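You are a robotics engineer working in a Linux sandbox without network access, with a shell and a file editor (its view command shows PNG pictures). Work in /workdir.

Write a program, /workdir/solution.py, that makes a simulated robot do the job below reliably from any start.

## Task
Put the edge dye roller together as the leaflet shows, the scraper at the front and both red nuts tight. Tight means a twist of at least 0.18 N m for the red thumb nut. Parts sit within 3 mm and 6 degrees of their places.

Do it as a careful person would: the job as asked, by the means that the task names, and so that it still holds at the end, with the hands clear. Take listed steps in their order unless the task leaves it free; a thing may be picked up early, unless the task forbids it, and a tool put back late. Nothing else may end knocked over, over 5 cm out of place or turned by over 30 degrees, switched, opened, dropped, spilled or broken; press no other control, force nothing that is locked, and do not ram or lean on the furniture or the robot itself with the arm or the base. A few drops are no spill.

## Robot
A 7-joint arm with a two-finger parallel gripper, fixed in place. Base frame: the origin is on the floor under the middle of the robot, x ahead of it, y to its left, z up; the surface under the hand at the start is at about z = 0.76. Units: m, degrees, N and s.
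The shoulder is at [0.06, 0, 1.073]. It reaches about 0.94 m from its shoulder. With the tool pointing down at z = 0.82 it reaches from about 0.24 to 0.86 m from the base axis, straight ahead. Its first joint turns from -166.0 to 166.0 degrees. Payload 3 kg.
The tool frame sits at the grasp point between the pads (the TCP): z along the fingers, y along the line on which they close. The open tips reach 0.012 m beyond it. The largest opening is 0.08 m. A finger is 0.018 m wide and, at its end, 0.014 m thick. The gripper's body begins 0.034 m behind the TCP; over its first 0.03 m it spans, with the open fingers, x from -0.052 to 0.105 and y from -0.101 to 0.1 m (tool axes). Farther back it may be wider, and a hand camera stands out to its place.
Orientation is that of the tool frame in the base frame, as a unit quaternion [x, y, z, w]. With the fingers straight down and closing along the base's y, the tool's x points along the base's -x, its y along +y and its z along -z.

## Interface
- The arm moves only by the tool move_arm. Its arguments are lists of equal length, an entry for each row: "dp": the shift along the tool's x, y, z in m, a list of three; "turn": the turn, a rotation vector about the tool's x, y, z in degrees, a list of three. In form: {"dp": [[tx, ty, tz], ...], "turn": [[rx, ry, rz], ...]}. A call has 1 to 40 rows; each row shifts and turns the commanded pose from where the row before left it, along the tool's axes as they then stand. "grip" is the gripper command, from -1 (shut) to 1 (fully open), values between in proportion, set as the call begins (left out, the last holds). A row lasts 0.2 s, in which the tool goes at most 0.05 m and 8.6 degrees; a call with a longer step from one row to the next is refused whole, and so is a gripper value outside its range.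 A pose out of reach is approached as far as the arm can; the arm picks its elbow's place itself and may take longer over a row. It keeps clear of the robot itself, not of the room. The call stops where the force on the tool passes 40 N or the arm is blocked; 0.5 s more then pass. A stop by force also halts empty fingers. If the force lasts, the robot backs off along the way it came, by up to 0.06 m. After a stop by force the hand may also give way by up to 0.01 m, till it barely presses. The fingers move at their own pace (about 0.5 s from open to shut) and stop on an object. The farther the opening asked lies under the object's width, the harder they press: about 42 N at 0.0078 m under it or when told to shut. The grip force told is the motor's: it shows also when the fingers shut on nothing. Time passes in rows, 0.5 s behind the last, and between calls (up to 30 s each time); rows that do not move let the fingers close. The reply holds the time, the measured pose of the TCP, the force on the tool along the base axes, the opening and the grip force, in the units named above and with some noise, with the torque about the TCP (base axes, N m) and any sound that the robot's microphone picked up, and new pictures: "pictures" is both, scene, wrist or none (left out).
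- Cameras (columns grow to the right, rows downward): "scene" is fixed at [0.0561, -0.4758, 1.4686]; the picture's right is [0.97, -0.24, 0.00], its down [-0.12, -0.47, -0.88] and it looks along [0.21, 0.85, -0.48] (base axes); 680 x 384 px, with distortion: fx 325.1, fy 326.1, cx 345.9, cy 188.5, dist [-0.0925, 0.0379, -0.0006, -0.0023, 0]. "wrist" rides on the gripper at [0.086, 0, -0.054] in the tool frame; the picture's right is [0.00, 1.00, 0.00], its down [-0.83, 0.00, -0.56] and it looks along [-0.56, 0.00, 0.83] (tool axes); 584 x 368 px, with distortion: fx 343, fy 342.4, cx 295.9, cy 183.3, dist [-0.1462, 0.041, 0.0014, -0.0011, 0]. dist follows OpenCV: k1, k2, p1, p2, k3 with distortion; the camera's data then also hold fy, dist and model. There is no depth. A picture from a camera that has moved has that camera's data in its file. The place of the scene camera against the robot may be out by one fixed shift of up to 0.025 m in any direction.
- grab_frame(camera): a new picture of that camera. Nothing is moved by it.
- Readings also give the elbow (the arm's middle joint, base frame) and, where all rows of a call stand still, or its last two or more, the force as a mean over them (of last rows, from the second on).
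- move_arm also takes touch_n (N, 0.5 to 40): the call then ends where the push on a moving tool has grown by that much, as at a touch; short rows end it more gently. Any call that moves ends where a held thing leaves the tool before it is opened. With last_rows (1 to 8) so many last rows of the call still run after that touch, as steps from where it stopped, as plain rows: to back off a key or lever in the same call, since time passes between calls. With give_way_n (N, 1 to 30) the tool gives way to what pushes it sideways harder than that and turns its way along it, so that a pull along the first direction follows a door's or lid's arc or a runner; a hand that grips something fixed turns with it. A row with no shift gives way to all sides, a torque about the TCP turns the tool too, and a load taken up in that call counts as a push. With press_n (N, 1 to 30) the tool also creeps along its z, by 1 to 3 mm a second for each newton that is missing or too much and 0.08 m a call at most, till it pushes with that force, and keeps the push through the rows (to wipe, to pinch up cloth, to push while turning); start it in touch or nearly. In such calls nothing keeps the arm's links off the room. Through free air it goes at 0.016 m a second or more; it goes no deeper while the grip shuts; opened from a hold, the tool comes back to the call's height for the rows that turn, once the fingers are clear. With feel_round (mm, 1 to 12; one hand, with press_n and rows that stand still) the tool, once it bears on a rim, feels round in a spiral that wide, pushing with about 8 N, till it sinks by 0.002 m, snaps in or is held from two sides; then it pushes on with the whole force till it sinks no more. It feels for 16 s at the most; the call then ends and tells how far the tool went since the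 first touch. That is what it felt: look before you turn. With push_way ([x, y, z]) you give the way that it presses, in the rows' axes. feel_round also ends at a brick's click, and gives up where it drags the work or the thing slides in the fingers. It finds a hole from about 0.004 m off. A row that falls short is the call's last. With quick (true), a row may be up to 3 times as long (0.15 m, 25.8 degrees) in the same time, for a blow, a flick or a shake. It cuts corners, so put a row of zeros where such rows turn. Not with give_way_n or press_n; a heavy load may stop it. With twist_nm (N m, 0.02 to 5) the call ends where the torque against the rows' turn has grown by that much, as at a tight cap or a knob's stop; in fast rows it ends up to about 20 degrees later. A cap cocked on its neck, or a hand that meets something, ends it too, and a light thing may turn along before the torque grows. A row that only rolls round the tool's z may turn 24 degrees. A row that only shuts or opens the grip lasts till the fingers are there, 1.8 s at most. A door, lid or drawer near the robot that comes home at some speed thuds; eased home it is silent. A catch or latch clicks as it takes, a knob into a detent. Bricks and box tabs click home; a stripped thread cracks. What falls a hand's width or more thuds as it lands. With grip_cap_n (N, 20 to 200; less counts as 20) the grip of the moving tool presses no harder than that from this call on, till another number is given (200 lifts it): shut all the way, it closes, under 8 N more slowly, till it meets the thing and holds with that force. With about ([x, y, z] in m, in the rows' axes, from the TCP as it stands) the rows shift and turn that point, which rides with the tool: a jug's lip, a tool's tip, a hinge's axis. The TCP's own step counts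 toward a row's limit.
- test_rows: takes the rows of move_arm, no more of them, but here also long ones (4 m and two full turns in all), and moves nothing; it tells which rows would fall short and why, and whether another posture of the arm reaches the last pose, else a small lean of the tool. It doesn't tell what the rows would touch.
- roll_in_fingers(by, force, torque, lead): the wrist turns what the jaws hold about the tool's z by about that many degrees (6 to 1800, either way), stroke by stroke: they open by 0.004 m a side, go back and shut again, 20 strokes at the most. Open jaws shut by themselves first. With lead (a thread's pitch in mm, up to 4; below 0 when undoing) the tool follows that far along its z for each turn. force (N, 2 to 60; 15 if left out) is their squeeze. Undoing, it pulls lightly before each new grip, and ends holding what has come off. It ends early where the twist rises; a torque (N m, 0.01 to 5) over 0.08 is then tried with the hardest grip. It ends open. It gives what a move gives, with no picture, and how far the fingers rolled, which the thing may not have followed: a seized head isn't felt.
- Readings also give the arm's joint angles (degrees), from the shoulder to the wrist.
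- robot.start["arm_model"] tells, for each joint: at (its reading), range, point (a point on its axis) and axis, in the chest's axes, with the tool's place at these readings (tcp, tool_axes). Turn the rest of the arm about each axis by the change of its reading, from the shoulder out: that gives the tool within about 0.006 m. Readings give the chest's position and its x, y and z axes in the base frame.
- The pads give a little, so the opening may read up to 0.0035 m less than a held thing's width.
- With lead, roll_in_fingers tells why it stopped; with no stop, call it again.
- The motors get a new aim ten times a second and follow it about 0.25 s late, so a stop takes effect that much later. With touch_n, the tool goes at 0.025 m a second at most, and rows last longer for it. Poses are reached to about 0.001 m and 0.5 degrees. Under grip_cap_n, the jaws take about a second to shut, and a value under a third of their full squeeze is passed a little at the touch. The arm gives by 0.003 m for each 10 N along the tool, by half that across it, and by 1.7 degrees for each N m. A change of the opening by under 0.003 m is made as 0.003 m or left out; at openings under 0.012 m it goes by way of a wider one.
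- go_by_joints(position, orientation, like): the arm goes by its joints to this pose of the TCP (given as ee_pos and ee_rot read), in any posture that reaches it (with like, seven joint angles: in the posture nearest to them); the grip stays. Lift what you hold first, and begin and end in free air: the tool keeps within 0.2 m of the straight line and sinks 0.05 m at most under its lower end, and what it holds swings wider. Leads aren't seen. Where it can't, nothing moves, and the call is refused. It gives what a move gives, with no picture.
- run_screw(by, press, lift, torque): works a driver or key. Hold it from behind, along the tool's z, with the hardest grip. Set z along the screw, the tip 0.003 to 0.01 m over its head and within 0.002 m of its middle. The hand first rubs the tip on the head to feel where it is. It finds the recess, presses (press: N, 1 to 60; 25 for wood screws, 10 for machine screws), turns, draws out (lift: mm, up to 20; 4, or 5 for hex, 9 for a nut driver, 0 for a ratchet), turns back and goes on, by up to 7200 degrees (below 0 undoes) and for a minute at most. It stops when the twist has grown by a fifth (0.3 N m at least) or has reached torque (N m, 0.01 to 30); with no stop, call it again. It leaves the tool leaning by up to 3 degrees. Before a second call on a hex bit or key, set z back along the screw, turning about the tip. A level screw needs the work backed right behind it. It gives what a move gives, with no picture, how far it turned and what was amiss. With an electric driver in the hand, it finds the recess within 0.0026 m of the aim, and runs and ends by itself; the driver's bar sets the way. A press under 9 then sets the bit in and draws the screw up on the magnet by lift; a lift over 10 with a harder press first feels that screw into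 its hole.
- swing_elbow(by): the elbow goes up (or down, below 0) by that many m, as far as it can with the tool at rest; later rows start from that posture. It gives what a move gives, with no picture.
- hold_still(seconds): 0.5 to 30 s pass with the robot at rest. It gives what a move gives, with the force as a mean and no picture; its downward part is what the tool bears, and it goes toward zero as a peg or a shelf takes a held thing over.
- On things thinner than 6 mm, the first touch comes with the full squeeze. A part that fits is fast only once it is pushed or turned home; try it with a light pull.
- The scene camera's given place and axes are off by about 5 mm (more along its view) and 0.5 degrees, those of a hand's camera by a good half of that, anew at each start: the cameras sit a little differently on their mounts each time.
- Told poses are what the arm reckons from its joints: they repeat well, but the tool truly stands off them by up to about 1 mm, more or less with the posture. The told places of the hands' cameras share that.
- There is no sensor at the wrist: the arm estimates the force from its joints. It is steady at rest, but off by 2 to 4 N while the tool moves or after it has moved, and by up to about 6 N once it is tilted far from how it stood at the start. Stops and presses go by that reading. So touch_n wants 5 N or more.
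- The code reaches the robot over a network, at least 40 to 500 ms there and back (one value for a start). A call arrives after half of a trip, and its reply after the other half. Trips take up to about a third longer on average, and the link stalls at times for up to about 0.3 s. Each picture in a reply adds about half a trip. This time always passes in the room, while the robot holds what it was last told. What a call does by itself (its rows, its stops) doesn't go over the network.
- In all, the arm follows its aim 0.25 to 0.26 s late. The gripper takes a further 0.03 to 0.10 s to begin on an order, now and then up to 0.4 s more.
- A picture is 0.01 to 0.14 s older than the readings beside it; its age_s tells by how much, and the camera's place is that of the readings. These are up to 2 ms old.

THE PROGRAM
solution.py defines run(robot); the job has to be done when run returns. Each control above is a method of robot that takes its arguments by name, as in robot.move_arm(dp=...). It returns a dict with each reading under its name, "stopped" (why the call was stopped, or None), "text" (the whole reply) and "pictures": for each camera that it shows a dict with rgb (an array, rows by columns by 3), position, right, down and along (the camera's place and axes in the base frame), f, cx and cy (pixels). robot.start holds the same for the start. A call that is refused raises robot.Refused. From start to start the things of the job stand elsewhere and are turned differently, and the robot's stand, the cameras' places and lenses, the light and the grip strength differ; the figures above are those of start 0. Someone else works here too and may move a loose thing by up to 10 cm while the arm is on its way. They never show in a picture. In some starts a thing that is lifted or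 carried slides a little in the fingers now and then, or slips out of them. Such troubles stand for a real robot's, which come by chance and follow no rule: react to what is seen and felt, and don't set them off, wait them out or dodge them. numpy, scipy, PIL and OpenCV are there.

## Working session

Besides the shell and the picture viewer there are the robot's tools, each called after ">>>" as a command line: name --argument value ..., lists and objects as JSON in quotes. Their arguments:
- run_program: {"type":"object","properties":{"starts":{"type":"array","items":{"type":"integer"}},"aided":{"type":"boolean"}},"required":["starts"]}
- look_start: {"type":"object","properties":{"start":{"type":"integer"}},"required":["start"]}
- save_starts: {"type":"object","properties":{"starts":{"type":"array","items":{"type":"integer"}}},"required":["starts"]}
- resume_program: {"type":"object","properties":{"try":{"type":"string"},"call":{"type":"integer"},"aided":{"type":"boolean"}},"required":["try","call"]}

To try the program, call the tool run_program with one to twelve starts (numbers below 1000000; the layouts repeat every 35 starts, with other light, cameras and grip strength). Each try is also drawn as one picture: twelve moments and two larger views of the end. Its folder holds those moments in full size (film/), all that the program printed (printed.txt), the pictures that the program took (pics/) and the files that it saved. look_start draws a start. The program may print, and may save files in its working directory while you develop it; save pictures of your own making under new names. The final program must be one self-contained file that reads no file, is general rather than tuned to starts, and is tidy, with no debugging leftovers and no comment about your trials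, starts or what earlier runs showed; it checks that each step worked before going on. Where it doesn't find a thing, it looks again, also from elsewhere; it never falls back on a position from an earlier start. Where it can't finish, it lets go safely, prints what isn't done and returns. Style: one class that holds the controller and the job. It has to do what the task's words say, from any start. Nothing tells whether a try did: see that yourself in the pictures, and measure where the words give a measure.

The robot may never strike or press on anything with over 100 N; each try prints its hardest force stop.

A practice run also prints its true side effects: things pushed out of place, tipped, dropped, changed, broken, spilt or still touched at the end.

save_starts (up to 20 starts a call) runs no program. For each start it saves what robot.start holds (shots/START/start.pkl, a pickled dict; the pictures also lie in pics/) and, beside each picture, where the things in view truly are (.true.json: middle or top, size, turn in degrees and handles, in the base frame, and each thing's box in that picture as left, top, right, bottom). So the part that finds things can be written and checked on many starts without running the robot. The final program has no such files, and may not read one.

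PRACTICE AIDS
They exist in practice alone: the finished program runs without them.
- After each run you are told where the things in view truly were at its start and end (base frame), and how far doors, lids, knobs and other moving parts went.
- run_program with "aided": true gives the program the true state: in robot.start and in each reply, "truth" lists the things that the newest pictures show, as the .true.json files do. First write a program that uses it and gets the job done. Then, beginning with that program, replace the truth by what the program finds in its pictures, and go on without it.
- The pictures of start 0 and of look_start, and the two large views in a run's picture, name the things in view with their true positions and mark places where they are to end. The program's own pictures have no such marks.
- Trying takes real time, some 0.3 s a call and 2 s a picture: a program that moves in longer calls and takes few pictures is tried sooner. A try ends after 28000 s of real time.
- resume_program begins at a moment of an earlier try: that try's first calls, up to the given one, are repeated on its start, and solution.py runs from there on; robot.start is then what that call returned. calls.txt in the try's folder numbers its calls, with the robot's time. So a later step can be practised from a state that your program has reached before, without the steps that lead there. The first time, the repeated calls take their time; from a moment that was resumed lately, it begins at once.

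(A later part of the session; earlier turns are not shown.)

```bash
cd /workdir; cat src/e_robot.py src/d_search.py
```

```text
# ---------------------------------------------------------------- the controller and the job

class Mishap(Exception):
    """A step did not go as planned."""


class DyeRollerJob:
    """Finds the kit on its board and puts it together in the leaflet's order."""

    def __init__(self, robot):
        self.robot = robot
        self.read(robot.start)
        model = robot.start["arm_model"]
        joints = 1000 * (np.array(model["point"]) + robot.start.get("chest position", CHEST))
        tip = 1000 * (np.array(model["tcp"]) + robot.start.get("chest position", CHEST))
        self.shoulder = joints[1]
        self.upper_arm, self.forearm = (np.linalg.norm(joints[3] - joints[k]) for k in (1, 5))
        self.forearm_dip = angle_between(joints[5] - joints[3], np.array(model["axis"][4]))
        self.hand_length = (tip - joints[5]) @ model["axis"][6]
        self.wrist_offset = np.linalg.norm(np.cross(tip - joints[5], model["axis"][6]))
        self.roll_range = model["range"][6]
        self.camera_on_tool = inverse(self.tool) @ make_view(robot.start["pictures"]["wrist"]).told
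        self.camera_samples = 1
        self.mount = np.eye(4)
        self.board = None
        self.base = None
        self.fixtures = []
        self.parts = []
        self.held = None
        self.at_work = None
        self.shunned = []

    # ------------------------------------------------------------ moving

    def read(self, reply):
        self.reply = reply
        self.tool = shift(*1000 * np.array(reply["ee_pos"]))
        self.tool[:3, :3] = Rotation.from_quat(reply["ee_rot"]).as_matrix()
        self.width = 1000 * reply["gripper_width"]
        self.force = np.array(reply["wrist_force"])
        return reply["stopped"]

    def posture(self, tool):
        """Spare reach in mm, the last joint's angle, and how far the wrist's joints are from their limits."""
        down = tool[..., :3, 2]
        link = flange = tool[..., :3, 3] - self.hand_length * down - self.shoulder
        for _ in range(4):
            out = unit(link - dot(link, down)[..., None] * down)
            wrist = flange - self.wrist_offset * out
            span = np.linalg.norm(wrist, axis=-1)
            bend = np.arccos(np.minimum(1, (self.forearm ** 2 + span ** 2 - self.upper_arm ** 2) / (2 * self.forearm * span)))
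            dip, side = bend[..., None] + np.radians(self.forearm_dip), unit(np.cross(Z, wrist))
            link = unit(np.cos(dip) * wrist + np.sin(dip) * np.cross(side, wrist))
        low, high = self.roll_range
        middle = (low + high) / 2
        roll = middle + wrap(np.degrees(np.arctan2(dot(out, tool[..., :3, 1]), -dot(out, tool[..., :3, 0]))) - middle)
        pitch, swivel = angle_between(link, down), angle_between(np.cross(out, down), side)
        free = np.min([roll - low, high - roll, pitch - 5, 170 - pitch, 135 - swivel, (span - 300) / 3], 0)
        return self.upper_arm + self.forearm - span, roll, free

    def reaches(self, tool, spare=2.5, free=10):
        posture = self.posture(tool)
        return (posture[0] >= spare) & (posture[2] >= free)

    def drawn_in(self, tool):
        """The pose, brought as much nearer as the arm's length asks."""
        return shift(*1.1 * min(0, self.posture(tool)[0] - 2) * unit((tool[:3, 3] - self.shoulder) * (1, 1, 0))) @ tool

    def glide(self, start, end, step=45.0):
        """Poses along a straight line, rolling the way round that the last joint allows."""
        tilt = swing(start, end[:3, 2])
        twist = turn_of(inverse(spin(tilt, 1) @ start) @ end)[2]
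        bearings = [np.degrees(np.arctan2(*(pose[:3, 3] - self.shoulder)[1::-1])) for pose in (start, end)]
        expected = self.posture(end)[1] - self.posture(start)[1] - wrap(bearings[1] - bearings[0])
        twist += 360 * round((expected - twist) / 360)
        way = end[:3, 3] - start[:3, 3]
        count = int(np.ceil(max(np.linalg.norm(way) / step, np.hypot(np.linalg.norm(tilt), twist) / 8.2, 1)))
        return [nudged(start, t * np.r_[way, tilt]) @ spin(Z, t * twist) for t in np.arange(1, count + 1) / count]

    def follow(self, poses, **options):
        """Run the tool through the poses; tell why it stopped, if it did."""
        before = self.tool
        for first in range(0, len(poses), 40):
            steps = []
            for pose in poses[first:first + 40]:
                steps.append(inverse(before) @ pose)
                before = pose
            stopped = self.read(self.robot.move_arm(dp=[(s[:3, 3] / 1000).tolist() for s in steps],
                                                    turn=[turn_of(s).tolist() for s in steps], **options))
            if stopped:
                log("   stopped:", stopped[:110], self.force)
            if self.held and not self.grips(self.held.grasp):
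                raise Mishap(f"the {self.held.kind.name} slipped out of the fingers")
            if stopped:
                return stopped
        return None

    def go(self, target, step=45.0, **options):
        return self.follow(self.glide(self.tool, target, step), **options)

    def settle(self, target, within=0.3, tries=5):
        """Work the tool through its joints' dead band onto the target."""
        for _ in range(tries):
            error = offset(self.tool, target)
            if np.linalg.norm(error[:3]) < within and np.linalg.norm(error[3:]) < 1.2 * within:
                break
            self.follow([nudged(self.tool, 0.7 * error), nudged(self.tool, 0.7 * error)])

    def set_fingers(self, width, **options):
        width = min(width, 80)
        for _ in range(2):
            self.follow([self.tool], grip=float(width / 40 - 1), **options)
            if width <= 0 or abs(self.width - width) < 3.5:
                break

    def grips(self, grasp):
        return max(grasp.width - 4.5, 0.7) < self.width < grasp.width + 2.5

    def others(self, part):
        return [self.base] + [other for other in self.parts if other is not part]

    def loose(self, but=None):
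        return [part for part in self.parts if part.seat is None and part is not but]

    def obstacles(self, *but):
        return [body for body in self.fixtures + self.others(None) if all(body is not other for other in but)]

    def room_along(self, poses, width, *but, enough=16.0):
        """The least clearance of the hand, and of what it holds, over the poses."""
        points = hand_skin(width)
        if self.held:
            points = np.vstack([points, place(self.held.in_hand, self.held.form.skin)])
        bodies = self.obstacles(self.held, *but)
        for pose in poses:
            enough = clearance(place(pose, points), bodies, enough)
        return enough

    def route(self, target):
        """A clear way to the target: over the top, if need be with the hand upright or by way of the board's front."""
        if self.board is None:
            return self.glide(self.tool, target)
        room = self.room_along([target], self.width)
        needed = self.room_along([self.tool], self.width, enough=room) - 2
        free = min(9, self.posture(self.tool)[2], self.posture(target)[2]) - 2
        for detour, height in product(range(3 * (room > 0)), (60, 85, 110, 140, 170, 200) if self.held else (140, 180)):
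            level = self.board[2, 3] + height
            up, over = (self.drawn_in(raised(pose, max(0, level - pose[2, 3]))) for pose in (self.tool, target))
            turning = [nudged(pose, np.r_[(detour - 1) * (self.on_board(0, -90, height) - pose[:3, 3]), swing(pose, -Z)])
                       for pose in (up, over) if detour]
            poses = [self.tool]
            for stop in (up, *turning, over, target):
                if np.linalg.norm(offset(poses[-1], stop)) > 0.05 or stop is target:
                    poses += self.glide(poses[-1], stop, 20.0 if self.held else 35.0)
            if self.reaches(np.array(poses[1:]), -1, free).all() and self.room_along(poses, self.width) >= needed:
                return poses[1:]
        return None

    def travel(self, target, poses=None):
        poses = poses or self.route(target)
        if poses is None:
            raise Mishap("no clear way for the hand")
        stopped = self.follow(poses)
        if stopped or np.linalg.norm(offset(self.tool, target)) > 8:
            raise Mishap(f"the hand did not get there ({stopped})")

    # ------------------------------------------------------------ looking

    def snap(self):
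        """A picture from the hand's camera, taken at rest."""
        self.follow([self.tool], pictures="wrist")
        view = make_view(self.reply["pictures"]["wrist"])
        self.camera_samples += 1
        self.camera_on_tool = nudged(self.camera_on_tool,
                                     offset(self.camera_on_tool, inverse(self.tool) @ view.told) / self.camera_samples)
        view.pose = view.told @ self.mount
        view.tool = view.told @ inverse(self.camera_on_tool)
        view.hand = [fingers_at(view.tool, self.width)]
        view.wood = USUAL_WOOD if self.board is None else wood_colour(view, self.board)
        return view

    def look_at(self, target, span, toward=-Z, along=None):
        """A picture of the target from about that far and that direction, its long side along a given line."""
        outward = unit((target - self.shoulder) * (1, 1, 0))
        roll_now = self.posture(self.tool)[1]
        options = []
        for farther, lean, roll in product((0, 70, 140), (0, 10, 20, 30, 45), range(0, 360, 15)):
            axis = unit(unit(toward) + np.tan(np.radians(lean)) * outward)
            camera = shift(*target - (span + farther) * axis)
            right = unit(np.cross(axis, outward))
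            camera[:3, :3] = np.c_[right, np.cross(axis, right), axis]
            camera = camera @ spin(Z, roll)
            tool = camera @ inverse(self.camera_on_tool)
            spare, roll_then, free = self.posture(tool)
            if spare > 10 and free > 18:
                askew = 0 if along is None else 90 - abs(90 - angle_between(camera[:3, 0], along))
                sideways = abs(tool[2, 1]) * 15
                options.append((farther + lean + 0.6 * angle_between(tool[:3, 2], -Z) + 0.5 * askew + sideways
                                + 0.03 * abs(roll_then - roll_now), tool))
        for _, tool in sorted(options, key=lambda option: option[0]):
            poses = (self.board is None or self.room_along([tool], self.width) >= 15) and self.route(tool)
            if poses:
                self.travel(tool, poses)
                return self.snap()
        raise Mishap("no place to look from")

    def on_board(self, x, y, z):
        return place(self.board, (x, y, z))

    def set_board(self, pose):
        self.board = pose
        self.fixtures = [Record(form=form, pose=pose) for form in (HOLDERS, ROOM)]

    def set_base(self, pose):
        """Take a new measure of the base's place, for the seated parts too."""
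        self.base = Record(form=BASE, pose=levelled(pose))
        for part in self.parts:
            if part.seat is not None:
                part.pose = self.base.pose @ part.seat

    def find_base(self):
        """Find the base in the first pictures, or else by looking round, and measure it."""
        views = [make_view(picture) for picture in self.robot.start["pictures"].values()]
        for heading in (30, -10, 70, -50, 110, -90, None):
            for view in views:
                view.wood = USUAL_WOOD
            score, rough = max((rough_base(view, BENCH_HEIGHT) for view in views), key=lambda found: found[0])
            if score > 0.3 and self.measure_base(rough):
                return
            if heading is not None:
                self.go(shift(0, 0, max(0, 1120 - self.tool[2, 3])) @ self.tool)
                self.travel(spin(Z, heading) @ shift(500, 0, 1120) @ spin(Y, 174))
                views = [self.snap(), make_view(self.robot.grab_frame(camera="scene")["pictures"]["scene"])]
        raise Mishap("the base was not found")

    def measure_base(self, rough):
        """Fit the base, and with it the camera's true place on the hand, in pictures from several sides."""
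        view = self.look_at(rough[:3, 3], 420, -Z + 0.3 * rough[:3, 1], rough[:3, 0])
        score, rough = rough_base(view, BENCH_HEIGHT)
        if score < 0.3:
            return False
        view.wood = wood_colour(view, rough)
        spots = np.array(list(product(np.arange(-27.0, 28, 3), repeat=2)))
        starts = [(pose, 0) for pose in lying_guesses(BASE_KIND, *resting(BASE), [view], rough, spots)
                  if pose[:3, 1] @ rough[:3, 1] > 0.8]
        if not starts:
            return False
        self.set_base(best_fit(BASE, starts, (6, 6, 4, 0.2, 0.2, 4), [view], [])[1])
        self.set_board(self.base.pose)
        views = [view] + [self.look_at(self.on_board(0, 0, 30), 230, self.board[:3, :3] @ toward)
                          for toward in ((0, 0.8, -1), (0.6, 0.2, -1), (0, 0, -1), (-0.6, 0.2, -1))]
        for reaches in ((12, 8, 5), (4, 3, 2, 2)):
            belief = prior(levelled(self.base.pose), (6, 6, 4, 0.02, 0.02, 3))
            self.mount = fit([(self.base, belief)], views, (), reaches, self.mount)
        self.set_board(levelled(self.base.pose))
        share = edge_share(self.base, views[1:])[0]
        log("base", self.base.pose[:3, 3], turn_of(self.base.pose), "mount", offset(np.eye(4), self.mount), share)
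        if share < 0.4:
            self.board, self.mount = None, np.eye(4)
        return self.board is not None

    def track_base(self, view):
        """Follow the small shifts of the base, with all that sits on it; tell whether the picture shows it."""
        seated = [part for part in self.parts if part.seat is not None]
        whole = joined([BASE] + [part.form for part in seated],
                       [np.zeros(3)] + [place(part.seat, part.form.middle) - part.form.middle for part in seated])
        starts = [(self.base.pose @ shift(x, y), 0.03 * any((x, y))) for x, y in product((0, -2.5, 2.5), repeat=2)]
        share, pose = best_fit(whole, starts, (1.5, 1.5, 0.7, 0.1, 0.1, 0.5), [view], self.loose(), reaches=(4, 3, 2, 2))
        log("  base", share, offset(self.base.pose, pose))
        if share > 0.35:
            self.set_base(pose)
        return share > 0.35

    def check_base(self):
        """Make sure of the base's place, and look for it on the board if it has been pushed away."""
        axes = self.board[:3, :3]
        if not self.track_base(self.look_at(place(self.base.pose, 30 * Z), 260, axes @ (0, 0.2, -1))):
            views = [self.look_at(self.on_board(70 * side, -20, 0), 330, axes @ (0, 0.15, -1), axes[:, 0]) for side in SIDES]
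            starts = [(pose, 0) for pose in lying_guesses(BASE_KIND, *resting(BASE), views, self.board, SPOTS)
                      if pose[:3, 1] @ axes[:, 1] > 0.5]
            share, pose = best_fit(BASE, starts + [(self.base.pose, 0)], (6, 6, 2, 0.1, 0.1, 4), views, [])
            log("BASE SOUGHT", share, offset(self.base.pose, pose))
            if share > 0.3:
                self.set_base(pose)
def hues(rgb):
    red, green, blue = np.moveaxis(rgb + 4, -1, 0)
    return np.log(np.stack([red / green, blue / green, (red + green + blue) / 765], -1))


def wood_colour(view, base):
    """The colour of the board in this picture, against which all others are judged."""
    spots = place(base, [(x, y, 0) for x in range(-300, 301, 6) for y in range(-128, 70, 6)])
    colours = hues(sample(view.rgb, project(view, spots[in_sight(view, spots, [])])))
    colours = colours[likeness(colours - USUAL_WOOD, WOOD) > 0.5]
    return np.median(colours, 0) if len(colours) > 40 else USUAL_WOOD


def likeness(colours, ranges):
    low, high = np.transpose(ranges)
    inside = np.minimum(colours - low, high - colours) / (0.05, 0.05, 0.2)
    return np.clip(0.5 + inside, 0, 1).prod(-1).astype(np.float32)


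def colour_map(view, ranges):
    return likeness(hues(cv2.GaussianBlur(view.rgb, (0, 0), 0.8)) - view.wood, ranges) * view.weight


def muted(view, known):
    """The view with little weight on the edges of the known bodies."""
    weight = view.weight.copy()
    for body in known:
        points = visible_edges(view, body, [other for other in known if other is not body])[0]
        for pixel in np.round(project(view, place(body.pose, points))).astype(int):
            cv2.circle(weight, pixel.tolist(), 2, 0.3, -1)
    return Record(**dict(vars(view), weight=weight))


def grain_map(view, blur):
    """The direction of the picture's edges as a doubled angle, spread over a few pixels."""
    du, dv = (cv2.Sobel(view.tone, cv2.CV_32F, *order, scale=0.25) for order in ((1, 0), (0, 1)))
    uu, vv, uv = (du * du).sum(2), (dv * dv).sum(2), (du * dv).sum(2)
    grain = np.dstack([vv - uu, -2 * uv]) / (uu + vv + 300)[..., None]
    return cv2.GaussianBlur(grain * view.weight[..., None], (0, 0), blur)


def thinned(points, count):
    return points[np.random.default_rng(0).permutation(len(points))[:count]]


def lying_poses(form, rest, spots):
    """The poses of a part put down on the spots: on the board, on the bench, or leaning from one to the other."""
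    poses = np.tile(rest, (len(spots), 1, 1))
    poses[:, :2, 3] += spots
    skin_points = place(rest, form.skin)
    foot = skin_points[skin_points[:, 2] < 2]
    beyond = abs(spots - BOARD[:2]) - BOARD[3:5]
    for k, side in product((0, 1), SIDES):
        out, over = side * np.eye(3)[k], beyond[:, k]
        here = (beyond.argmax(1) == k) & (side * (spots[:, k] - BOARD[k]) > 0) & (over > 0)
        leaning = here & (over < (-foot @ out).max()) & ((foot @ out).max() > 15)
        poses[here & ~leaning, 2, 3] += BENCH_TOP
        for gap in np.unique(over[leaning]):
            tilt = np.degrees(np.arcsin(-BENCH_TOP / (gap + (foot @ out).max())))
            rows = leaning & (over == gap)
            poses[rows] = spin_about(out * (side * BOARD[k] + BOARD[3 + k]), np.cross(Z, out), tilt) @ poses[rows]
    return poses


def over_views(views, poses, form, others, score):
    """The geometric mean of a score over those views in which each pose is in sight, less where these are few."""
    total, count, middles = np.ones(len(poses)), np.zeros(len(poses)), place_all(poses, form.middle[None])[:, 0]
    for k, view in enumerate(views):
        seen = in_sight(view, middles + form.radius / 2 * unit(view.pose[:3, 3] - middles), others)
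        if seen.any():
            total[seen] *= np.maximum(score(k, view, poses[seen]), 0.01)
            count[seen] += 1
    return total ** (1 / np.maximum(count, 1)) * 1.3 * count / (count + 1)


def scorers(kind, views, others, blur=1.8):
    """Two ways to score poses of a kind of part: by its colour, and by its outline as well."""
    form = kind.form
    colours = [colour_map(view, kind.colour) for view in views]
    grains = [grain_map(view, blur) for view in views]
    ring = np.array([(np.cos(a), np.sin(a)) for a in np.arange(0, 6.28, np.pi / 6)])

    def by_colour(poses, inside=thinned(kind.coloured, 24)):
        return over_views(views, poses, form, others,
                          lambda k, view, some: sample(colours[k], project(view, place_all(some, inside))).mean(1))

    def by_outline(poses):
        eyes = [place(inverse(poses[0]), poses[0, :3, 3] + 1e3 * Z + 400 * way) for way in (X, Y, -X, -Y)]
        edges, ways, _ = outline(form, np.mean(eyes, 0) + 1)
        faces = np.vstack([form.faces, np.tile(poses[0, 2, :3], (len(edges) - len(form.faces), 2, 1))])
        picked = thinned(np.arange(len(edges)), 160)
        picked = picked[~np.all([blocked(form.solids, edges[picked], eye, -0.25) for eye in eyes], 0)][:80]
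        edges, ways, faces = edges[picked], ways[picked], faces[picked]

        def score(k, view, some):
            toward = np.einsum("nji,nj->ni", some[:, :3, :3], view.pose[:3, 3] - some[:, :3, 3]) - form.middle
            facing = (np.einsum("mfi,ni->nmf", faces, toward) > 0).any(2)
            pixels = project(view, place_all(some, edges))
            u, v = unit(project(view, place_all(some, edges + ways)) - pixels).transpose(2, 0, 1)
            match = dot(sample(grains[k], pixels), np.dstack([u * u - v * v, 2 * u * v]))
            around = np.take_along_axis(pixels, (pixels @ ring.T).argmax(1)[..., None], 1) + 5 * ring
            return dot(match, facing) / (facing.sum(1) + 1) * (1 - sample(colours[k], around).mean(1))

        return over_views(views, poses, form, others, score)

    return by_colour, by_outline


def likeliest(form, batches, by_colour, by_outline, count, per_place, per_batch):
    """The best poses out of batches that each share about one orientation, none too like a better one."""
    found = []
    for poses in batches:
        tint = by_colour(poses)
        good = np.argsort(-tint)[:20 * per_batch]
        poses, tint = poses[good[tint[good] > 0.25]], tint[good[tint[good] > 0.25]]
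        if len(poses):
            score = tint * by_outline(poses)
            found += [(score[i], poses[i]) for i in np.argsort(-score)[:per_batch]]
    found.sort(key=lambda entry: -entry[0])
    best, likeness_limit = np.zeros((0, 4, 4)), 1 + 2 * np.cos(np.radians(max(10, 80 / per_place)))
    for score, pose in found:
        if len(best) == count or score < max(0.015, 0.25 * found[0][0]):
            break
        rivals = best[np.linalg.norm((best - pose) @ np.r_[form.middle, 1], axis=1) < 20]
        if len(rivals) < per_place and ((rivals * pose)[:, :3, :3].sum((1, 2)) < likeness_limit).all():
            best = np.concatenate([best, [pose]])
    return list(best)


def lying_guesses(kind, rest, period, views, board, spots):
    """The likeliest poses of a part that rests in one way somewhere on the spots."""
    by_colour, by_outline = scorers(kind, views, [])
    spots = spots[by_colour(board @ lying_poses(kind.form, rest, spots)) > 0.08]
    batches = (board @ lying_poses(kind.form, spin(Z, yaw) @ rest, spots) for yaw in np.arange(0, period, 7.5))
    return likeliest(kind.form, batches, by_colour, by_outline, 16, 2, 130) if len(spots) else []


def posed(form, turns, middles):
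    poses = np.tile(np.eye(4), (len(middles), 1, 1))
    poses[:, :3, :3] = turns
    poses[:, :3, 3] = middles - poses[:, :3, :3] @ form.middle
    return poses


def relief(board, bodies):
    """A quick measure of how high points are above the board and all that stands on it."""
    cell, half, back = 2.5, 200, inverse(board)
    y, x = cell * np.mgrid[-half:half + 1, -half:half + 1]
    tops = np.where((abs(x - BOARD[0]) < BOARD[3]) & (abs(y - BOARD[1]) < BOARD[4]), 0, BENCH_TOP).astype(np.float32)
    points = place(back, np.vstack([place(body.pose, body.form.core) for body in bodies]))
    cells = np.clip(np.round(points[:, 1::-1] / cell), -half, half).astype(int) + half
    np.maximum.at(tops, tuple(cells.T), points[:, 2] + 2)
    tops = cv2.morphologyEx(tops, cv2.MORPH_CLOSE, np.ones((3, 3)))

    def above(world):
        local = place(back, world)
        return local[..., 2] - sample(tops, local[..., :2] / cell + half)

    return above


def tumbled_guesses(kind, views, board, spots, others):
    """The likeliest poses of a part that may lie in any way, on anything: drawn where its colour shows, then refined."""
    form, dice, above = kind.form, np.random.default_rng(0), relief(board, others)
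    views = [muted(view, others + [Record(form=BOARD_FORM, pose=board)]) for view in views]
    points = np.array([(x, y, z) for x, y in spots[::2] for z in range(-6, 100, 4)])
    points = place(board, points[distance(ROOM.solids, points) > 2])
    ball = form.middle + Rotation.random(24, 0).apply(np.resize(thinned(kind.coloured, 24), (24, 3)) - form.middle)
    odds = scorers(kind, views, others)[0](posed(form, np.eye(3), points), ball) ** 3 + 1e-9
    odds *= abs(above(points) - form.radius / 2) < form.radius / 2 + 20
    points = dice.choice(points, 20000, p=odds / odds.sum())
    turns = Rotation.random(max(300, 2400 // len(kind.twins)), 0).as_matrix()
    batches = (posed(form, turn, dice.choice(points, 1000)) for turn in turns)
    probes = thinned(form.core, 40)

    def supported(poses):
        heights = above(place_all(poses, probes))
        return poses[((heights < -3).mean(1) < 0.15) & (heights.min(1) < 10)]

    for blur, count in ((4, 400), (3.3, 100), (2.7, 40), (2.2, 20), (1.8, 14)):
        guesses = likeliest(form, map(supported, batches), *scorers(kind, views, others, blur), count, count // 3, 4)
        jolts = np.vstack([np.zeros(6), dice.normal(0, blur, (400, 6))])
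        batches = [posed(form, Rotation.from_rotvec(1.3 * jolts[:, 3:], degrees=True).as_matrix() @ pose[:3, :3],
                         place(pose, form.middle) + jolts[:, :3]) for pose in guesses]
    return guesses


def quality(kind, pose, views, others):
    """How well the pictures bear out a part at this pose, by edges and by colour."""
    inside = place(pose, thinned(kind.coloured, 60))
    colours = [hues(sample(view.rgb, project(view, inside[in_sight(view, inside, others)]))) - view.wood for view in views]
    tints = likeness(np.vstack(colours), kind.colour)
    share = edge_share(Record(form=kind.form, pose=pose), views, others, 1.1)[0]
    return share * min(1.0, 1.5 * tints.sum() / (len(tints) + 3))


def best_first(bodies):
    return sorted(bodies, key=lambda body: -body.quality)


def rough_base(view, bench):
    """Where a green slab lies in the middle of a long wooden board, facing the robot: (score, pose)."""
    green, wood = colour_map(view, GREEN), colour_map(view, WOOD)
    spots = np.array(list(product(np.arange(-1000, 1000, 8.0), np.arange(-1000, 1000, 8.0), [bench + 20])))
    spots = spots[(abs(np.hypot(*spots[:, :2].T) - 650) < 350) & (sample(green, project(view, spots)) > 0.5)]
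    slab = np.array([(x, y, 8) for x in (-64, -32, 0, 32, 64) for y in (-44, -15, 15, 44)])
    rim = np.array([(x * s, y, -11) for s in SIDES for x in (92, 140, 190, 240, 285) for y in (-115, -70, -20, 30, 58)])
    rim = np.vstack([rim, [(x, y, -11) for x in (-50, 0, 50) for y in (-115, -85)]])
    best = (0.0, None)
    for yaw in range(0, 360, 5):
        turn = spin(Z, yaw)
        here = spots[spots @ turn[:3, 1] > 0]
        if len(here):
            score = sample(green, project(view, here[:, None] + place(turn, slab))).mean(1) ** 2
            score *= sample(wood, project(view, here[:, None] + place(turn, rim))).mean(1)
            if score.max() > best[0]:
                best = (score.max(), shift(*here[score.argmax()] - 11 * Z) @ turn)
    return best
```

```bash
cd /workdir; cat src/a_geometry.py src/b_parts.py src/c_vision.py
```

```text
from collections import Counter
from contextlib import suppress
from itertools import product
from types import SimpleNamespace as Record

import cv2
import numpy as np
from scipy.spatial.transform import Rotation

X, Y, Z = np.eye(3)


# ---------------------------------------------------------------- poses

def shift(x=0.0, y=0.0, z=0.0):
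    pose = np.eye(4)
    pose[:3, 3] = x, y, z
    return pose


def spin(axis, degrees):
    pose = np.eye(4)
    pose[:3, :3] = Rotation.from_rotvec(np.radians(degrees) * np.asarray(axis, float)).as_matrix()
    return pose


def spin_about(point, axis, degrees):
    return shift(*point) @ spin(axis, degrees) @ shift(*-np.asarray(point, float))


def inverse(pose):
    back = np.eye(4)
    back[:3, :3] = pose[:3, :3].T
    back[:3, 3] = -pose[:3, :3].T @ pose[:3, 3]
    return back


def place(pose, points):
    return np.asarray(points, float) @ pose[:3, :3].T + pose[:3, 3]


def place_all(poses, points):
    return points @ poses[:, :3, :3].transpose(0, 2, 1) + poses[:, None, :3, 3]


def unit(vector):
    return vector / np.maximum(np.linalg.norm(vector, axis=-1, keepdims=True), 1e-9)


def turn_of(matrix):
    """The rotation vector, in degrees."""
    return np.degrees(Rotation.from_matrix(matrix[:3, :3]).as_rotvec())


def offset(first, second):
    """Shift and turn that lead from one pose to another, along the outer axes."""
    return np.r_[second[:3, 3] - first[:3, 3], turn_of(second[:3, :3] @ first[:3, :3].T)]


def nudged(pose, step):
    """The pose after a shift and a turn about its origin, along the outer axes."""
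    new = spin(step[3:], 1.0) @ pose
    new[:3, 3] = pose[:3, 3] + step[:3]
    return new


def raised(pose, height):
    return shift(0, 0, height) @ pose


def levelled(pose):
    return shift(*pose[:3, 3]) @ spin(Z, np.degrees(np.arctan2(pose[1, 0], pose[0, 0])))


def dot(a, b):
    return (a * b).sum(-1)


def angle_between(a, b):
    return np.degrees(np.arccos(np.clip(dot(unit(a), unit(b)), -1, 1)))


def swing(pose, way):
    """The least turn that points a pose's z axis that way."""
    return unit(np.cross(pose[:3, 2], way)) * angle_between(pose[:3, 2], way)


def wrap(degrees):
    return (degrees + 180.0) % 360.0 - 180.0


# ---------------------------------------------------------------- shapes

def box(x0, x1, y0, y1, z0, z1):
    """A solid as one row: middle, half sizes, and which axes are round."""
    low, high = np.array([x0, y0, z0], float), np.array([x1, y1, z1], float)
    return np.r_[(low + high) / 2, abs(high - low) / 2, 0, 0, 0]


def post(x, y, radius, z0, z1):
    return np.array([x, y, (z0 + z1) / 2, radius, radius, abs(z1 - z0) / 2, 1, 1, 0])


def axle(radius, x0, x1):
    return np.array([(x0 + x1) / 2, 0, 0, abs(x1 - x0) / 2, radius, radius, 0, 1, 1])


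def distance(solids, points):
    """Signed distance from each point to the nearest solid."""
    if not len(solids):
        return np.full(len(points), 1e6)
    middle, half, bent = solids.T.reshape(3, 3, -1, 1)
    away = abs(points.T.copy()[:, None] - middle)
    gap = np.where(bent > 0, np.sqrt((away * away * bent).sum(0)), away) - half
    outside = np.sqrt((np.maximum(gap, 0) ** 2 * (1 - bent / 2)).sum(0))
    return (outside + np.minimum(gap.max(0), 0)).min(0)


def blocked(solids, points, eye, grow):
    """Whether a solid, grown by so much, lies between each point and the eye."""
    middle, half, bent = solids.T.reshape(3, 3, -1, 1)
    half, start, ray = half + grow, points.T.copy()[:, None] - middle, (eye - points).T.copy()[:, None]
    ray = np.where(abs(ray) < 1e-6, 1e-6, ray)
    one, two = (-half - start) / ray, (half - start) / ray
    enter, leave = np.minimum(one, two).max(0), np.maximum(one, two).min(0)
    a = np.maximum((ray * ray * bent).sum(0), 1e-9)
    b = (ray * start * bent).sum(0)
    c = (start * start * bent).sum(0) - (half * bent).max(0) ** 2
    square = b * b - a * c
    root = np.sqrt(np.maximum(square, 0))
    is_round = bent.any(0)
    enter = np.where(is_round, np.maximum(enter, (-b - root) / a), enter)
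    leave = np.where(is_round, np.minimum(leave, (-b + root) / a), leave)
    return ((np.maximum(enter, 0) < np.minimum(leave, 1)) & (~is_round | (square > 0))).any(0)


def spread(half, step):
    count = max(1, int(round(2 * half / step)))
    return (np.arange(count) + 0.5) / count * 2 - 1


def rims(solid, step):
    """Points along the edges of one solid: place, direction and the two faces' normals."""
    middle, half, bent = solid[:3], solid[3:6], solid[6:]
    rows = []
    for k in range(3):
        along, u, v = np.roll(np.eye(3), -k, axis=0)
        if not bent.any():
            for i, j, s in product((-1, 1), (-1, 1), spread(half[k], step)):
                rows.append([middle + half * (s * along + i * u + j * v), along, i * u, j * v])
        elif not bent[k]:
            for i, s in product((-1, 1), np.pi * spread(max(np.pi * (half @ u), 6 * step), step)):
                out = np.cos(s) * u + np.sin(s) * v
                rows.append([middle + half * (i * along + out), np.cross(along, out), i * along, out])
    return rows


def skin(solid, step):
    """Points all over the surface of one solid."""
    middle, half, bent = solid[:3], solid[3:6], solid[6:]
    grid = np.array(list(product(*[np.linspace(-1, 1, int(np.ceil(2 * h / step)) + 1) for h in half])))
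    grid = grid[abs(grid).max(1) > 0.999]
    if bent.any():
        scale = abs(grid * bent).max(1) / np.maximum(np.linalg.norm(grid * bent, axis=1), 1e-9)
        grid = np.where(bent > 0, grid * scale[:, None], grid)
    return middle + half * grid


def shape(solids, holes=(), blunt=(), step=2.0):
    """A body made of solids, with its sharp edges (none inside the blunt zones), its skin and points under that."""
    solids, holes, blunt = (np.reshape(s, (-1, 9)) for s in (solids, holes, blunt))
    rows = np.array([row for solid in [*solids, *holes] for row in rims(solid, step)])
    filled = 0
    for i, j in product((-0.2, 0.2), repeat=2):
        probe = rows[:, 0] + i * rows[:, 2] + j * rows[:, 3]
        filled = filled + ((distance(solids, probe) < 0) & (distance(holes, probe) > 0))
    rows = rows[(filled % 2 == 1) & (distance(blunt, rows[:, 0]) > 0)]
    rows = rows[np.sort(np.unique(np.round(rows[:, 0], 1), axis=0, return_index=True)[1])]
    points = np.vstack([skin(solid, 2 * step) for solid in solids])
    points = points[distance(solids, points) > -0.1]
    core = np.vstack([skin(np.r_[s[:3], np.maximum(s[3:6] - 2.5, 0.1), s[6:]], 2 * step) for s in solids])
    middle = (points.min(0) + points.max(0)) / 2
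    return Record(solids=solids, blunt=blunt, edges=rows[:, 0], ways=rows[:, 1], faces=rows[:, 2:], step=step,
                  skin=points, core=core[distance(holes, core) > 1.5], middle=middle,
                  radius=np.linalg.norm(points - middle, axis=1).max())


def joined(forms, shifts):
    """One shape out of several, each shifted to its place in the first."""
    rows = [(form.solids + np.r_[by, np.zeros(6)], form.blunt + np.r_[by, np.zeros(6)], form.edges + by, form.ways, form.faces)
            for form, by in zip(forms, shifts)]
    solids, blunt, edges, ways, faces = map(np.concatenate, zip(*rows))
    return Record(solids=solids, blunt=blunt, edges=edges, ways=ways, faces=faces, step=forms[0].step,
                  middle=forms[0].middle, radius=np.linalg.norm(edges - forms[0].middle, axis=1).max())


def outline(form, eye):
    """The edges of a shape and the flanks of its round solids: points, directions, and faces turned to the eye."""
    points, ways = [form.edges], [form.ways]
    facing = (dot(form.faces, (eye - form.edges)[:, None]) > 0).sum(1)
    for solid in form.solids[form.solids[:, 6:].any(1)]:
        middle, half, bent = solid[:3], solid[3:6], solid[6:]
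        along, radius, toward = 1 - bent, (half * bent).max(), (eye - middle) * bent
        if np.linalg.norm(toward) > 1.5 * radius:
            cos = radius / np.linalg.norm(toward)
            run = spread(half @ along, form.step)[:, None] * half * along
            for side in (-1, 1):
                out = cos * unit(toward) + side * np.sqrt(1 - cos * cos) * np.cross(along, unit(toward))
                flank = middle + radius * out + run
                flank = flank[distance(form.blunt, flank) > 0]
                points.append(flank)
                ways.append(np.tile(along, (len(flank), 1)))
                facing = np.r_[facing, np.ones(len(flank))]
    return np.vstack(points), np.vstack(ways), facing


# ---------------------------------------------------------------- the kit (mm)

SIDES = (-1, 1)
BASE = shape([box(-74.2, 74.2, -54.3, 54.3, 0, 19.3), box(-72, 72, -52, 52, 19, 19.8),
              *[box(-32.5, 32.5, 39 * s, 42.4 * s, 19.8, 24.6) for s in SIDES],
              *[box(29.2 * s, 32.5 * s, -39, 39, 19.8, 24.6) for s in SIDES],
              *[post(42 * s, 20, 2.85, 19.8, 81.5) for s in SIDES], *[post(42 * s, 20, 2, 80, 82.3) for s in SIDES],
              *[post(42 * s, -20, 2.4, 19.8, 39.5) for s in SIDES], *[post(42 * s, -20, 2, 39, 40.1) for s in SIDES]],
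             blunt=[box(-80, 80, -60, 60, -1, 4), box(-50, 50, 10, 30, 80, 82), box(-50, 50, -30, -10, 38, 39.8),
                    *[box(70 * s, 73 * s, -53, 53, 18, 21) for s in SIDES],
                    *[box(-73, 73, 50 * s, 53 * s, 18, 21) for s in SIDES]], step=2.5)
TANK = shape([box(-28, 28, -38, 38, 1.5, 3.5), box(-26.5, 26.5, -36.5, 36.5, 0, 2),
              *[box(25 * s, 28 * s, -38, 38, 3, 30) for s in SIDES],
              *[box(-25, 25, 35 * s, 38 * s, 3, 30) for s in SIDES],
              *[box(20.2 * s, 25 * s, y - 1, y + 1, 3, 30) for s in SIDES for y in (-28.5, -20.3)]],
             blunt=[box(-24.5, 24.5, -33, -18, 0, 27), box(-27, 27, -37, 37, -1, 2)])
SCRAPER = shape([box(-24, 24, -1.5, 1.5, 0, 38)])
BLOCK = shape([box(-6.9, 6.9, -29.9, 29.9, 0, 33), *[box(-6.9, 6.9, 3.5 * s, 29.9 * s, 32, 43.8) for s in SIDES]],
              holes=[post(0, 20 * s, 3.45, 0, 43.8) for s in SIDES], blunt=[box(-8, 8, -6, 6, 40, 45)])
ROLLER = shape([axle(21.85, -8, 8), axle(4.95, -32.2, 32.2), axle(2.85, -50, 50)])
PLATE = shape([*[box(10.3 * s, 54.9 * s, -30, 30, 0, 3.9) for s in SIDES],
               *[box(-11, 11, 22.4 * s, 30 * s, 0, 3.9) for s in SIDES], box(12.4, 23.4, -29.8, 29.8, 3, 15.7)],
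              holes=[post(42 * s, 20, 3.6, 0, 3.9) for s in SIDES])
NUT = shape([post(0, 0, 13.8, 14.1, 24.9), post(0, 0, 6.8, 0, 15)], holes=[post(0, 0, 3.1, 0, 24.9)], step=1.5)


# In the base's frame: x along the board, y away from the lettered front, z up from the board's top.
BOARD = box(-310, 310, -135, 75, -9, 0)
BOARD_FORM = shape([BOARD], step=3.0)
BENCH_TOP, BENCH_FRONT = -9.0, -175.0
SPOTS = np.array(list(product(np.arange(-372.0, 340, 3), np.arange(-171.0, 110, 3))))
BENCH_HEIGHT = 760.0
APPROACH = 40.0
RELEASE = 8.0
NUT_OPENING = 37.6
PLATE_TOP = 68.0
THREAD = 6.0
PITCH = 1.0
TWIST = 0.22
NUT_GRIP = 30
CHEST = np.array([0, 0, 1.073])
HOLDER_TOP, CRADLE = shift(-260, -90, 12), shift(170, -85, 24)
HOLDERS = shape([*[box(-288, -232, -90 + 2 * s, -90 + 7 * s, 0, 12) for s in SIDES],
                 *[box(170 + 36 * i, 170 + 44 * i, -85 + 3.5 * j, -85 + 12 * j, 0, 28) for i in SIDES for j in SIDES],
                 *[box(170 + 36 * i, 170 + 44 * i, -90, -80, 0, 22) for i in SIDES]])
# The tops of board and bench are set 3 mm low here, since the fingertips may go down till they touch them.
ROOM = Record(middle=np.zeros(3), radius=2000.0, solids=np.array([
    box(-310, 310, -135, 75, -20, -3), box(-900, 900, BENCH_FRONT, 900, -60, BENCH_TOP - 3),
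    box(-900, -90, 95, 900, BENCH_TOP, 50), box(-90, 900, 130, 900, BENCH_TOP, 28),
    box(340, 900, -110, 200, BENCH_TOP, 265)]))

# Shares of an outline that a picture bears out.
SURE, LIKELY, CHANCE = 0.55, 0.45, 0.3

# Colours as ranges of log red/green, log blue/green and log brightness, each less that of the board's wood.
USUAL_WOOD = np.array([0.05, -0.19, -0.45])
WOOD = [(-0.1, 0.14), (-0.16, 0.09), (-0.7, 0.6)]
GREEN = [(-0.8, -0.24), (-0.02, 0.25), (-1.1, 0.3)]


def resting(form, turn=np.eye(4), period=360):
    """A way to lie on a flat top, and the turn about the vertical after which it looks the same."""
    middle = place(turn, form.middle)
    return shift(-middle[0], -middle[1], -place(turn, form.skin)[:, 2].min()) @ turn, period


def grasps(form, axis, width, pivots, rank=0.0, step=2.0):
    """Tool poses in a part's frame that close along an axis, from all round it and to all depths.

    The deeper and the more centrally the pads hold the part, the lower is a grasp's cost."""
    start = Y if abs(axis @ Z) > 0.5 else -Z
    frame = np.eye(4)
    frame[:3, :3] = np.c_[np.cross(axis, start), axis, start]
    leans = np.array([spin(axis, lean) @ frame for lean in range(0, 360, 6)])
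    backs = np.array([shift(0, 0, -back) for back in np.arange(-10, 21, step)])
    tools = np.concatenate([(shift(*pivot) @ leans[:, None] @ backs).reshape(-1, 4, 4) for pivot in pivots])
    pad = np.array(list(product(np.arange(-8.5, 9, 1.7), [width / 2 - 1.2], np.arange(-9.5, 12, 1.5))))
    holds = np.all([distance(form.solids, place_all(tools, pad * (1, s, 1)).reshape(-1, 3)) < 0 for s in SIDES], 0)
    holds = holds.reshape(len(tools), -1)
    area, depth = 2.5 * holds.sum(1), (holds * (12 - pad[:, 2])).max(1)
    askew = np.linalg.norm(np.cross(form.middle - tools[:, :3, 3], tools[:, :3, 2]), axis=1)
    costs = rank + 150 / (depth + 3) + 150 / (area + 3) + 0.12 * askew
    return [Record(tool=tool @ half, width=width, cost=cost)
            for tool, cost in zip(tools[area > 0], costs[area > 0]) for half in HALF_TURN]


def kind_of(name, form, colour, rests, holds, twins, seats, lead, **special):
    """A kind of part. Lead is how high over its seat it first meets the others, and it may be let go slides_home short.

    Parks are the ways in which it can be set down. On a perch or propped against the base it can be turned upright."""
    usual = dict(parks=rests, perches=[], props=[], slides_home=0.0, coloured=form.core, round_about=None)
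    return Record(name=name, form=form, colour=colour, rests=rests, grasps=holds, twins=twins, seats=seats, lead=lead,
                  tools=np.array([grasp.tool for grasp in holds]), costs=np.array([grasp.cost for grasp in holds]),
                  **dict(usual, **special))


def on_holder(form, turn):
    return [HOLDER_TOP @ spin(Z, yaw) @ resting(form, turn)[0] for yaw in range(0, 360, 30)]


def against_base(slope):
    """Poses in which the scraper leans on one of the base's four upper edges."""
    foot = 19.3 / np.tan(np.radians(slope)) + 1
    return [spin(Z, yaw) @ shift(along, -wall - foot) @ spin(X, slope - 90) @ shift(0, -1.5)
            for yaw, wall in ((0, 54.3), (90, 74.2), (180, 54.3), (270, 74.2)) for along in (-28, 28)]


SAME, HALF_TURN = [np.eye(4)], [np.eye(4), spin(Z, 180)]
BASE_KIND = kind_of("base", BASE, GREEN, [resting(BASE)], [], SAME, [], 0)
KINDS = [
    kind_of("dye tank", TANK, [(-0.22, -0.02), (0.05, 0.26), (-0.85, 0.7)],
            [resting(TANK), resting(TANK, spin(X, 90))],
            grasps(TANK, X, 56, product([0], (0, -12, 12), [18]))
            + grasps(TANK, Y, 76, [(0, 0, 18)], 8)
            + grasps(TANK, Y, 3, [(0, 36.5, 18), (0, -36.5, 18)], 4)
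            + grasps(TANK, X, 3, [(26.5 * s, 0, 18) for s in SIDES], 4),
            SAME, [shift(0, 0, 20)], 5),
    kind_of("scraper", SCRAPER, [(0.25, 1.1), (-1.3, 0.0), (-2.0, 0.4)],
            [resting(SCRAPER, period=180), resting(SCRAPER, spin(X, 90), 180)],
            grasps(SCRAPER, X, 48, product([0], [0], (8, 19, 30)), step=1.0)
            + grasps(SCRAPER, Y, 3, product((0, -13, 13), [0], [30]), 10)
            + grasps(SCRAPER, Z, 38, product((0, -13, 13), [0], [19]), 10, 1.0),
            [half @ spin_about((0, 0, 19), X, a) for half in HALF_TURN for a in (0, 180)], [shift(0, -24.4, 24.3)], 26,
            slides_home=9, parks=[resting(SCRAPER, spin(X, 90), 180)], perches=on_holder(SCRAPER, spin(X, 90)),
            props=against_base(42) + against_base(54) + against_base(66)),
    kind_of("bearing block", BLOCK, [(-0.45, 0.05), (-0.06, 0.38), (-3.5, -0.42)],
            [resting(BLOCK, period=180), resting(BLOCK, spin(Y, 90))],
            grasps(BLOCK, X, 14, product([0], (-16, 0, 16), [30])) + grasps(BLOCK, Y, 60, product([0], [0], (16, 30)))
            + grasps(BLOCK, Z, 44, [(0, 0, 21.9)], 4, 1.0),
            HALF_TURN, [shift(42 * s, 0, 20) for s in SIDES], 62, perches=on_holder(BLOCK, spin(Y, 90))),
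    kind_of("roller", ROLLER, [(-0.02, 0.34), (-1.8, -0.25), (-1.4, 0.6)],
            [resting(ROLLER, period=180), resting(ROLLER, spin(Y, 23))],
            grasps(ROLLER, X, 16, [(0, 0, 0)], step=1.0)
            + grasps(ROLLER, Y, 43.7, [(0, 0, 0)], 15) + grasps(ROLLER, Y, 9.9, product((-22, 22), [0], [0]), 20),
            [half @ spin(X, a) for half in HALF_TURN for a in range(0, 360, 6)], [shift(0, 0, 56)], 11,
            coloured=ROLLER.core[np.hypot(*ROLLER.core[:, 1:].T) > 12], round_about=X),
    kind_of("fence plate", PLATE, [(-0.42, -0.02), (0.06, 0.33), (-0.8, 1.0)],
            [resting(PLATE)],
            grasps(PLATE, Y, 60, product((14, 18, 22), [0], [8]), step=1.0)
            + grasps(PLATE, X, 11, product([17.9], (0, -14, 14), [10]), 3),
            SAME, [shift(0, 0, 64)], 18),
    kind_of("thumb nut", NUT, [(0.33, 1.6), (-0.2, 0.45), (-2.2, 0.5)],
            [resting(NUT, spin(Y, tip), 360 if tip % 180 else 1) for tip in (0, 64, 180, 90)],
            [grasp for a in range(0, 180, 20) for grasp in grasps(NUT, spin(Z, a)[:3, 1], 27.6, [(0, 0, 19.5)], step=3.0)],
            [spin(Z, a) for a in range(0, 360, 20)], [shift(42 * s, 20, PLATE_TOP + THREAD) for s in SIDES], 8.5,
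            round_about=Z)]
THUMB_NUT = KINDS[-1]


def finger_solids(width):
    gap = width / 2
    return np.array([solid for s in SIDES for solid in (
        box(-9, 9, s * gap, s * (gap + 14), -6, 12), box(-10, 10, s * (gap + 3), s * (gap + 21), -18, -6),
        box(-11, 11, s * (gap + 3), s * (gap + 27), -34, -18))])


FINGER_SKIN = np.vstack([skin(solid, 4) for solid in finger_solids(0)[3:]])
PALM_SKIN = np.vstack([skin(box(-32, 32, -102, 102, -48, -34), 5), skin(box(-50, 32, -102, 102, -126, -48), 14),
                       skin(box(66, 106, -16, 16, -76, -34), 8), skin(post(0, 0, 60, -260, -126), 30)])
TIP_CORNERS = np.array([*product((-9, 9), (-16, 16), [12])])
HAND_CORNERS = np.array([*TIP_CORNERS, *product((-33, 33), (-102, 102), [-33]), (-51, 0, -47), (107, 0, -33)])


def hand_skin(width):
    finger = FINGER_SKIN + (0, width / 2, 0)
    return np.vstack([finger, finger * (1, -1, 1), PALM_SKIN])


def fingers_at(tool, width):
    return Record(pose=tool, form=Record(solids=finger_solids(width), middle=np.zeros(3), radius=width / 2 + 46))


def clearance(points, bodies, enough=20.0):
    """The least distance from the points to the bodies, counted up to what is enough."""
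    least, points = enough, points.T.copy()
    for body in bodies:
        solids, local = body.form.solids, body.pose[:3, :3].T @ (points - body.pose[:3, 3:])
        low, high = solids[:, :3] - solids[:, 3:6] - max(least, 0), solids[:, :3] + solids[:, 3:6] + max(least, 0)
        near = ((low < local.max(1)) & (high > local.min(1))).all(1)
        if near.any():
            inside = ((local > low[near].min(0)[:, None]) & (local < high[near].max(0)[:, None])).all(0)
            least = distance(solids[near], local[:, inside].T).min(initial=least)
    return least


def tightness(room):
    """The cost of having only so much room round the hand."""
    return 20 / min(room, 8) - 2.5 if room > 1.5 else np.inf


def is_close(form, first, second):
    """Whether a part takes up the same room in two poses."""
    return distance(form.solids, place(inverse(first) @ second, form.skin)).max() < 2.8


# ---------------------------------------------------------------- pictures

def make_view(picture, hand=()):
    """A picture freed of its lens distortion, with its camera's pose and the hand that shows in it."""
    rows, columns = picture["rgb"].shape[:2]
    focus, margin = picture["f"], np.array([40, 24])
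    centre = np.array([picture["cx"], picture["cy"]])
    lens = np.array([[focus, 0, centre[0]], [0, picture.get("fy", focus), centre[1]], [0, 0, 1]])
    plain = np.array([[focus, 0, centre[0] + margin[0]], [0, focus, centre[1] + margin[1]], [0, 0, 1]])
    size = (int(columns + 2 * margin[0]), int(rows + 2 * margin[1]))
    u, v = cv2.initUndistortRectifyMap(lens, np.array(picture.get("dist", np.zeros(5)), float), None,
                                       plain, size, cv2.CV_32FC1)
    rgb = cv2.remap(picture["rgb"].astype(np.float32), u, v, cv2.INTER_CUBIC, borderMode=cv2.BORDER_REPLICATE)
    rgb = np.clip(rgb, 0, 255)
    told = shift(*1000 * np.asarray(picture["position"]))
    told[:3, :3] = Rotation.from_matrix(np.c_[picture["right"], picture["down"], picture["along"]]).as_matrix()
    valid = (u > 3) & (u < columns - 4) & (v > 3) & (v < rows - 4)
    return Record(rgb=rgb, tone=cv2.GaussianBlur(16 * np.sqrt(rgb + 8), (0, 0), 0.6), focus=focus,
                  weight=valid.astype(np.float32), centre=centre + margin, told=told, pose=told, hand=hand)


def project(view, points):
    local = (points - view.pose[:3, 3]) @ view.pose[:3, :3]
    return view.centre + view.focus * local[..., :2] / np.maximum(local[..., 2:], 1.0)


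def sample(image, pixels):
    """The image at pixels of any array shape; zero outside it."""
    flat = np.clip(pixels.reshape(-1, 2), -9, 9999).astype(np.float32)
    padded = np.vstack([flat, np.zeros((1024 - len(flat) % 1024, 2), np.float32)]).reshape(-1, 1024, 2)
    values = cv2.remap(image, padded, None, cv2.INTER_LINEAR)
    return values.reshape(-1, *image.shape[2:])[:len(flat)].reshape(*pixels.shape[:-1], *image.shape[2:])


def in_sight(view, points, bodies):
    """Which of the points lie in the picture with no body and no finger before them."""
    seen = sample(view.weight, project(view, points)) > 0.25
    eye = view.pose[:3, 3]
    for body, grow in [(b, -0.25) for b in bodies] + [(b, 1.0) for b in view.hand]:
        back = inverse(body.pose)
        local, local_eye = place(back, points), place(back, eye)
        ray, to_middle = local_eye - local, body.form.middle - local
        share = np.clip((to_middle * ray).sum(1) / (ray * ray).sum(1), 0, 1)
        near = seen & (np.linalg.norm(to_middle - share[:, None] * ray, axis=1) < body.form.radius + 2)
        if near.any():
            seen[near] = ~blocked(body.form.solids, local[near], local_eye, grow)
    return seen


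def visible_edges(view, body, others):
    points, ways, facing = outline(body.form, place(inverse(body.pose), view.pose[:3, 3]))
    world = place(body.pose, points)
    across = np.linalg.norm(np.cross(unit(world - view.pose[:3, 3]), ways @ body.pose[:3, :3].T), axis=1)
    seen = in_sight(view, world, [body, *others]) & (across > 0.25)
    return points[seen], ways[seen], facing[seen] == 2


def match_edges(view, body, others, reach):
    """For each visible edge point, the steps in the picture within so many pixels across that edge."""
    points, ways, crease = visible_edges(view, body, others)
    pixels = project(view, place(body.pose, points))
    along = unit(project(view, place(body.pose, points + 0.5 * ways)) - pixels)
    normals = along[:, ::-1] * (-1, 1)
    steps = np.arange(-reach - 1.5, reach + 1.6, 0.5)
    grid = pixels[:, None] + steps[:, None] * normals[:, None]
    lanes = [sample(view.tone, grid + side * along[:, None]) for side in (-1.2, 0, 1.2)]
    profile = sum(lanes) / 3
    slope = np.linalg.norm(profile[:, 2:] - profile[:, :-2], axis=2)
    askew = np.linalg.norm(lanes[2] - lanes[0], axis=2)[:, 2:-2] / 2.4
    before, peak, after = slope[:, :-2], slope[:, 1:-1], slope[:, 2:]
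    where = steps[2:-2] + 0.25 * (before - after) / np.minimum(before - 2 * peak + after, -1e-6)
    strength = np.clip(peak - 1.5 * askew - 2.0, 0, None) * ((peak >= before) & (peak > after))
    best = np.argsort(-strength, axis=1)[:, :5]
    strength = np.take_along_axis(strength, best, 1)
    hue_step = np.take_along_axis(np.log((profile[:, 4:] + 1) / (profile[:, :-4] + 1)).std(2), best, 1) * crease[:, None]
    weights = strength / (strength + 8) * np.exp(-np.square(hue_step / 0.08))
    return Record(view=view, body=body, points=points, normals=normals, weights=weights, worth=1 - 0.5 * crease,
                  lines=(pixels * normals).sum(1)[:, None] + np.take_along_axis(where, best, 1))


def edge_errors(match, blur):
    """How far each edge point is from its likely step, the trust in that, and the pull of a shift on it."""
    view = match.view
    world = place(match.body.pose, match.points)
    pixels = project(view, world)
    gaps = match.lines - (pixels * match.normals).sum(1)[:, None]
    odds = match.weights * np.exp(-0.5 * np.minimum((gaps / blur) ** 2, 60))
    total = odds.sum(1) + 1e-12
    depth = (world - view.pose[:3, 3]) @ view.pose[:3, 2]
    pull = np.c_[view.focus * match.normals, -((pixels - view.centre) * match.normals).sum(1)]
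    return (odds * gaps).sum(1) / total, total / (total + 0.2), pull / depth[:, None] @ view.pose[:3, :3].T, world


def prior(pose, sigmas, axes=np.eye(3)):
    """A belief that a body is near a pose: three shifts and three turns along the given axes."""
    both = np.kron(np.eye(2), axes[:3, :3])
    return pose, both @ np.diag(1 / np.square(sigmas)) @ both.T


def fit(beliefs, views, others=(), reaches=(6, 3, 2), mount=None):
    """Move the bodies, and the camera on its mount if one is given, till their edges lie on the pictures'."""
    bodies = [body for body, _ in beliefs]
    size = 6 * len(bodies) + 6
    for reach in reaches:
        matches = [(k, match_edges(view, body, [b for b in [*bodies, *others] if b is not body], reach))
                   for view in views for k, body in enumerate(bodies)]
        for blur in np.geomspace(0.6 * reach, max(0.22 * reach, 0.5), 5):
            normal, right = np.zeros((size, size)), np.zeros(size)
            for k, match in matches:
                error, trust, pull, world = edge_errors(match, blur)
                rows = np.zeros((len(error), size))
                lever = np.radians(np.cross(world - match.body.pose[:3, 3], pull))
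                rows[:, 6 * k:6 * k + 6] = np.c_[pull, lever]
                if mount is not None:
                    camera, axes = match.view.pose, match.view.told[:3, :3]
                    rows[:, -6:] = -np.c_[pull @ axes, np.radians(np.cross(world - camera[:3, 3], pull)) @ axes]
                weighted = rows.T * trust / (1.0 + blur * blur)
                normal += weighted @ rows
                right += weighted @ error
            blocks = [(belief, body.pose) for body, belief in beliefs]
            blocks.append((prior(np.eye(4), (3, 3, 3, 0.4, 0.4, 0.4)), np.eye(4) if mount is None else mount))
            for k, ((expected, firmness), pose) in enumerate(blocks):
                normal[6 * k:6 * k + 6, 6 * k:6 * k + 6] += firmness
                right[6 * k:6 * k + 6] += firmness @ offset(pose, expected)
            step = np.linalg.solve(normal, right).reshape(-1, 6)
            for body, change in zip(bodies, step):
                body.pose = nudged(body.pose, change)
            if mount is not None:
                mount = nudged(mount, step[-1])
                for view in views:
                    view.pose = view.told @ mount
    return mount


def edge_share(body, views, others=(), blur=0.8):
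    """How well the pictures bear out the body's visible edges, from 0 to 1, and how many of these there are."""
    matches = [match_edges(view, body, others, 2) for view in views]
    count = sum(match.worth.sum() for match in matches) + 5
    return sum(edge_errors(match, blur)[1] @ match.worth for match in matches) / count, count


def best_fit(form, starts, sigmas, views, others, axes=np.eye(3), reaches=(8, 5, 3, 2, 2)):
    """Fit a shape from each start, given as a pose and a handicap: the best result's edge share and pose.

    The first start may be right as it is, so it is also tried with a short reach."""
    trials = []
    for (pose, handicap), steps in [(starts[0], (3, 2, 2))] + [(start, reaches) for start in starts]:
        body = Record(form=form, pose=pose)
        fit([(body, prior(pose, sigmas, axes))], views, others, steps)
        share, count = edge_share(body, views, others)
        trials.append(((share - handicap - CHANCE) * count, share, body.pose))
    return max(trials, key=lambda trial: trial[0])[1:]
```

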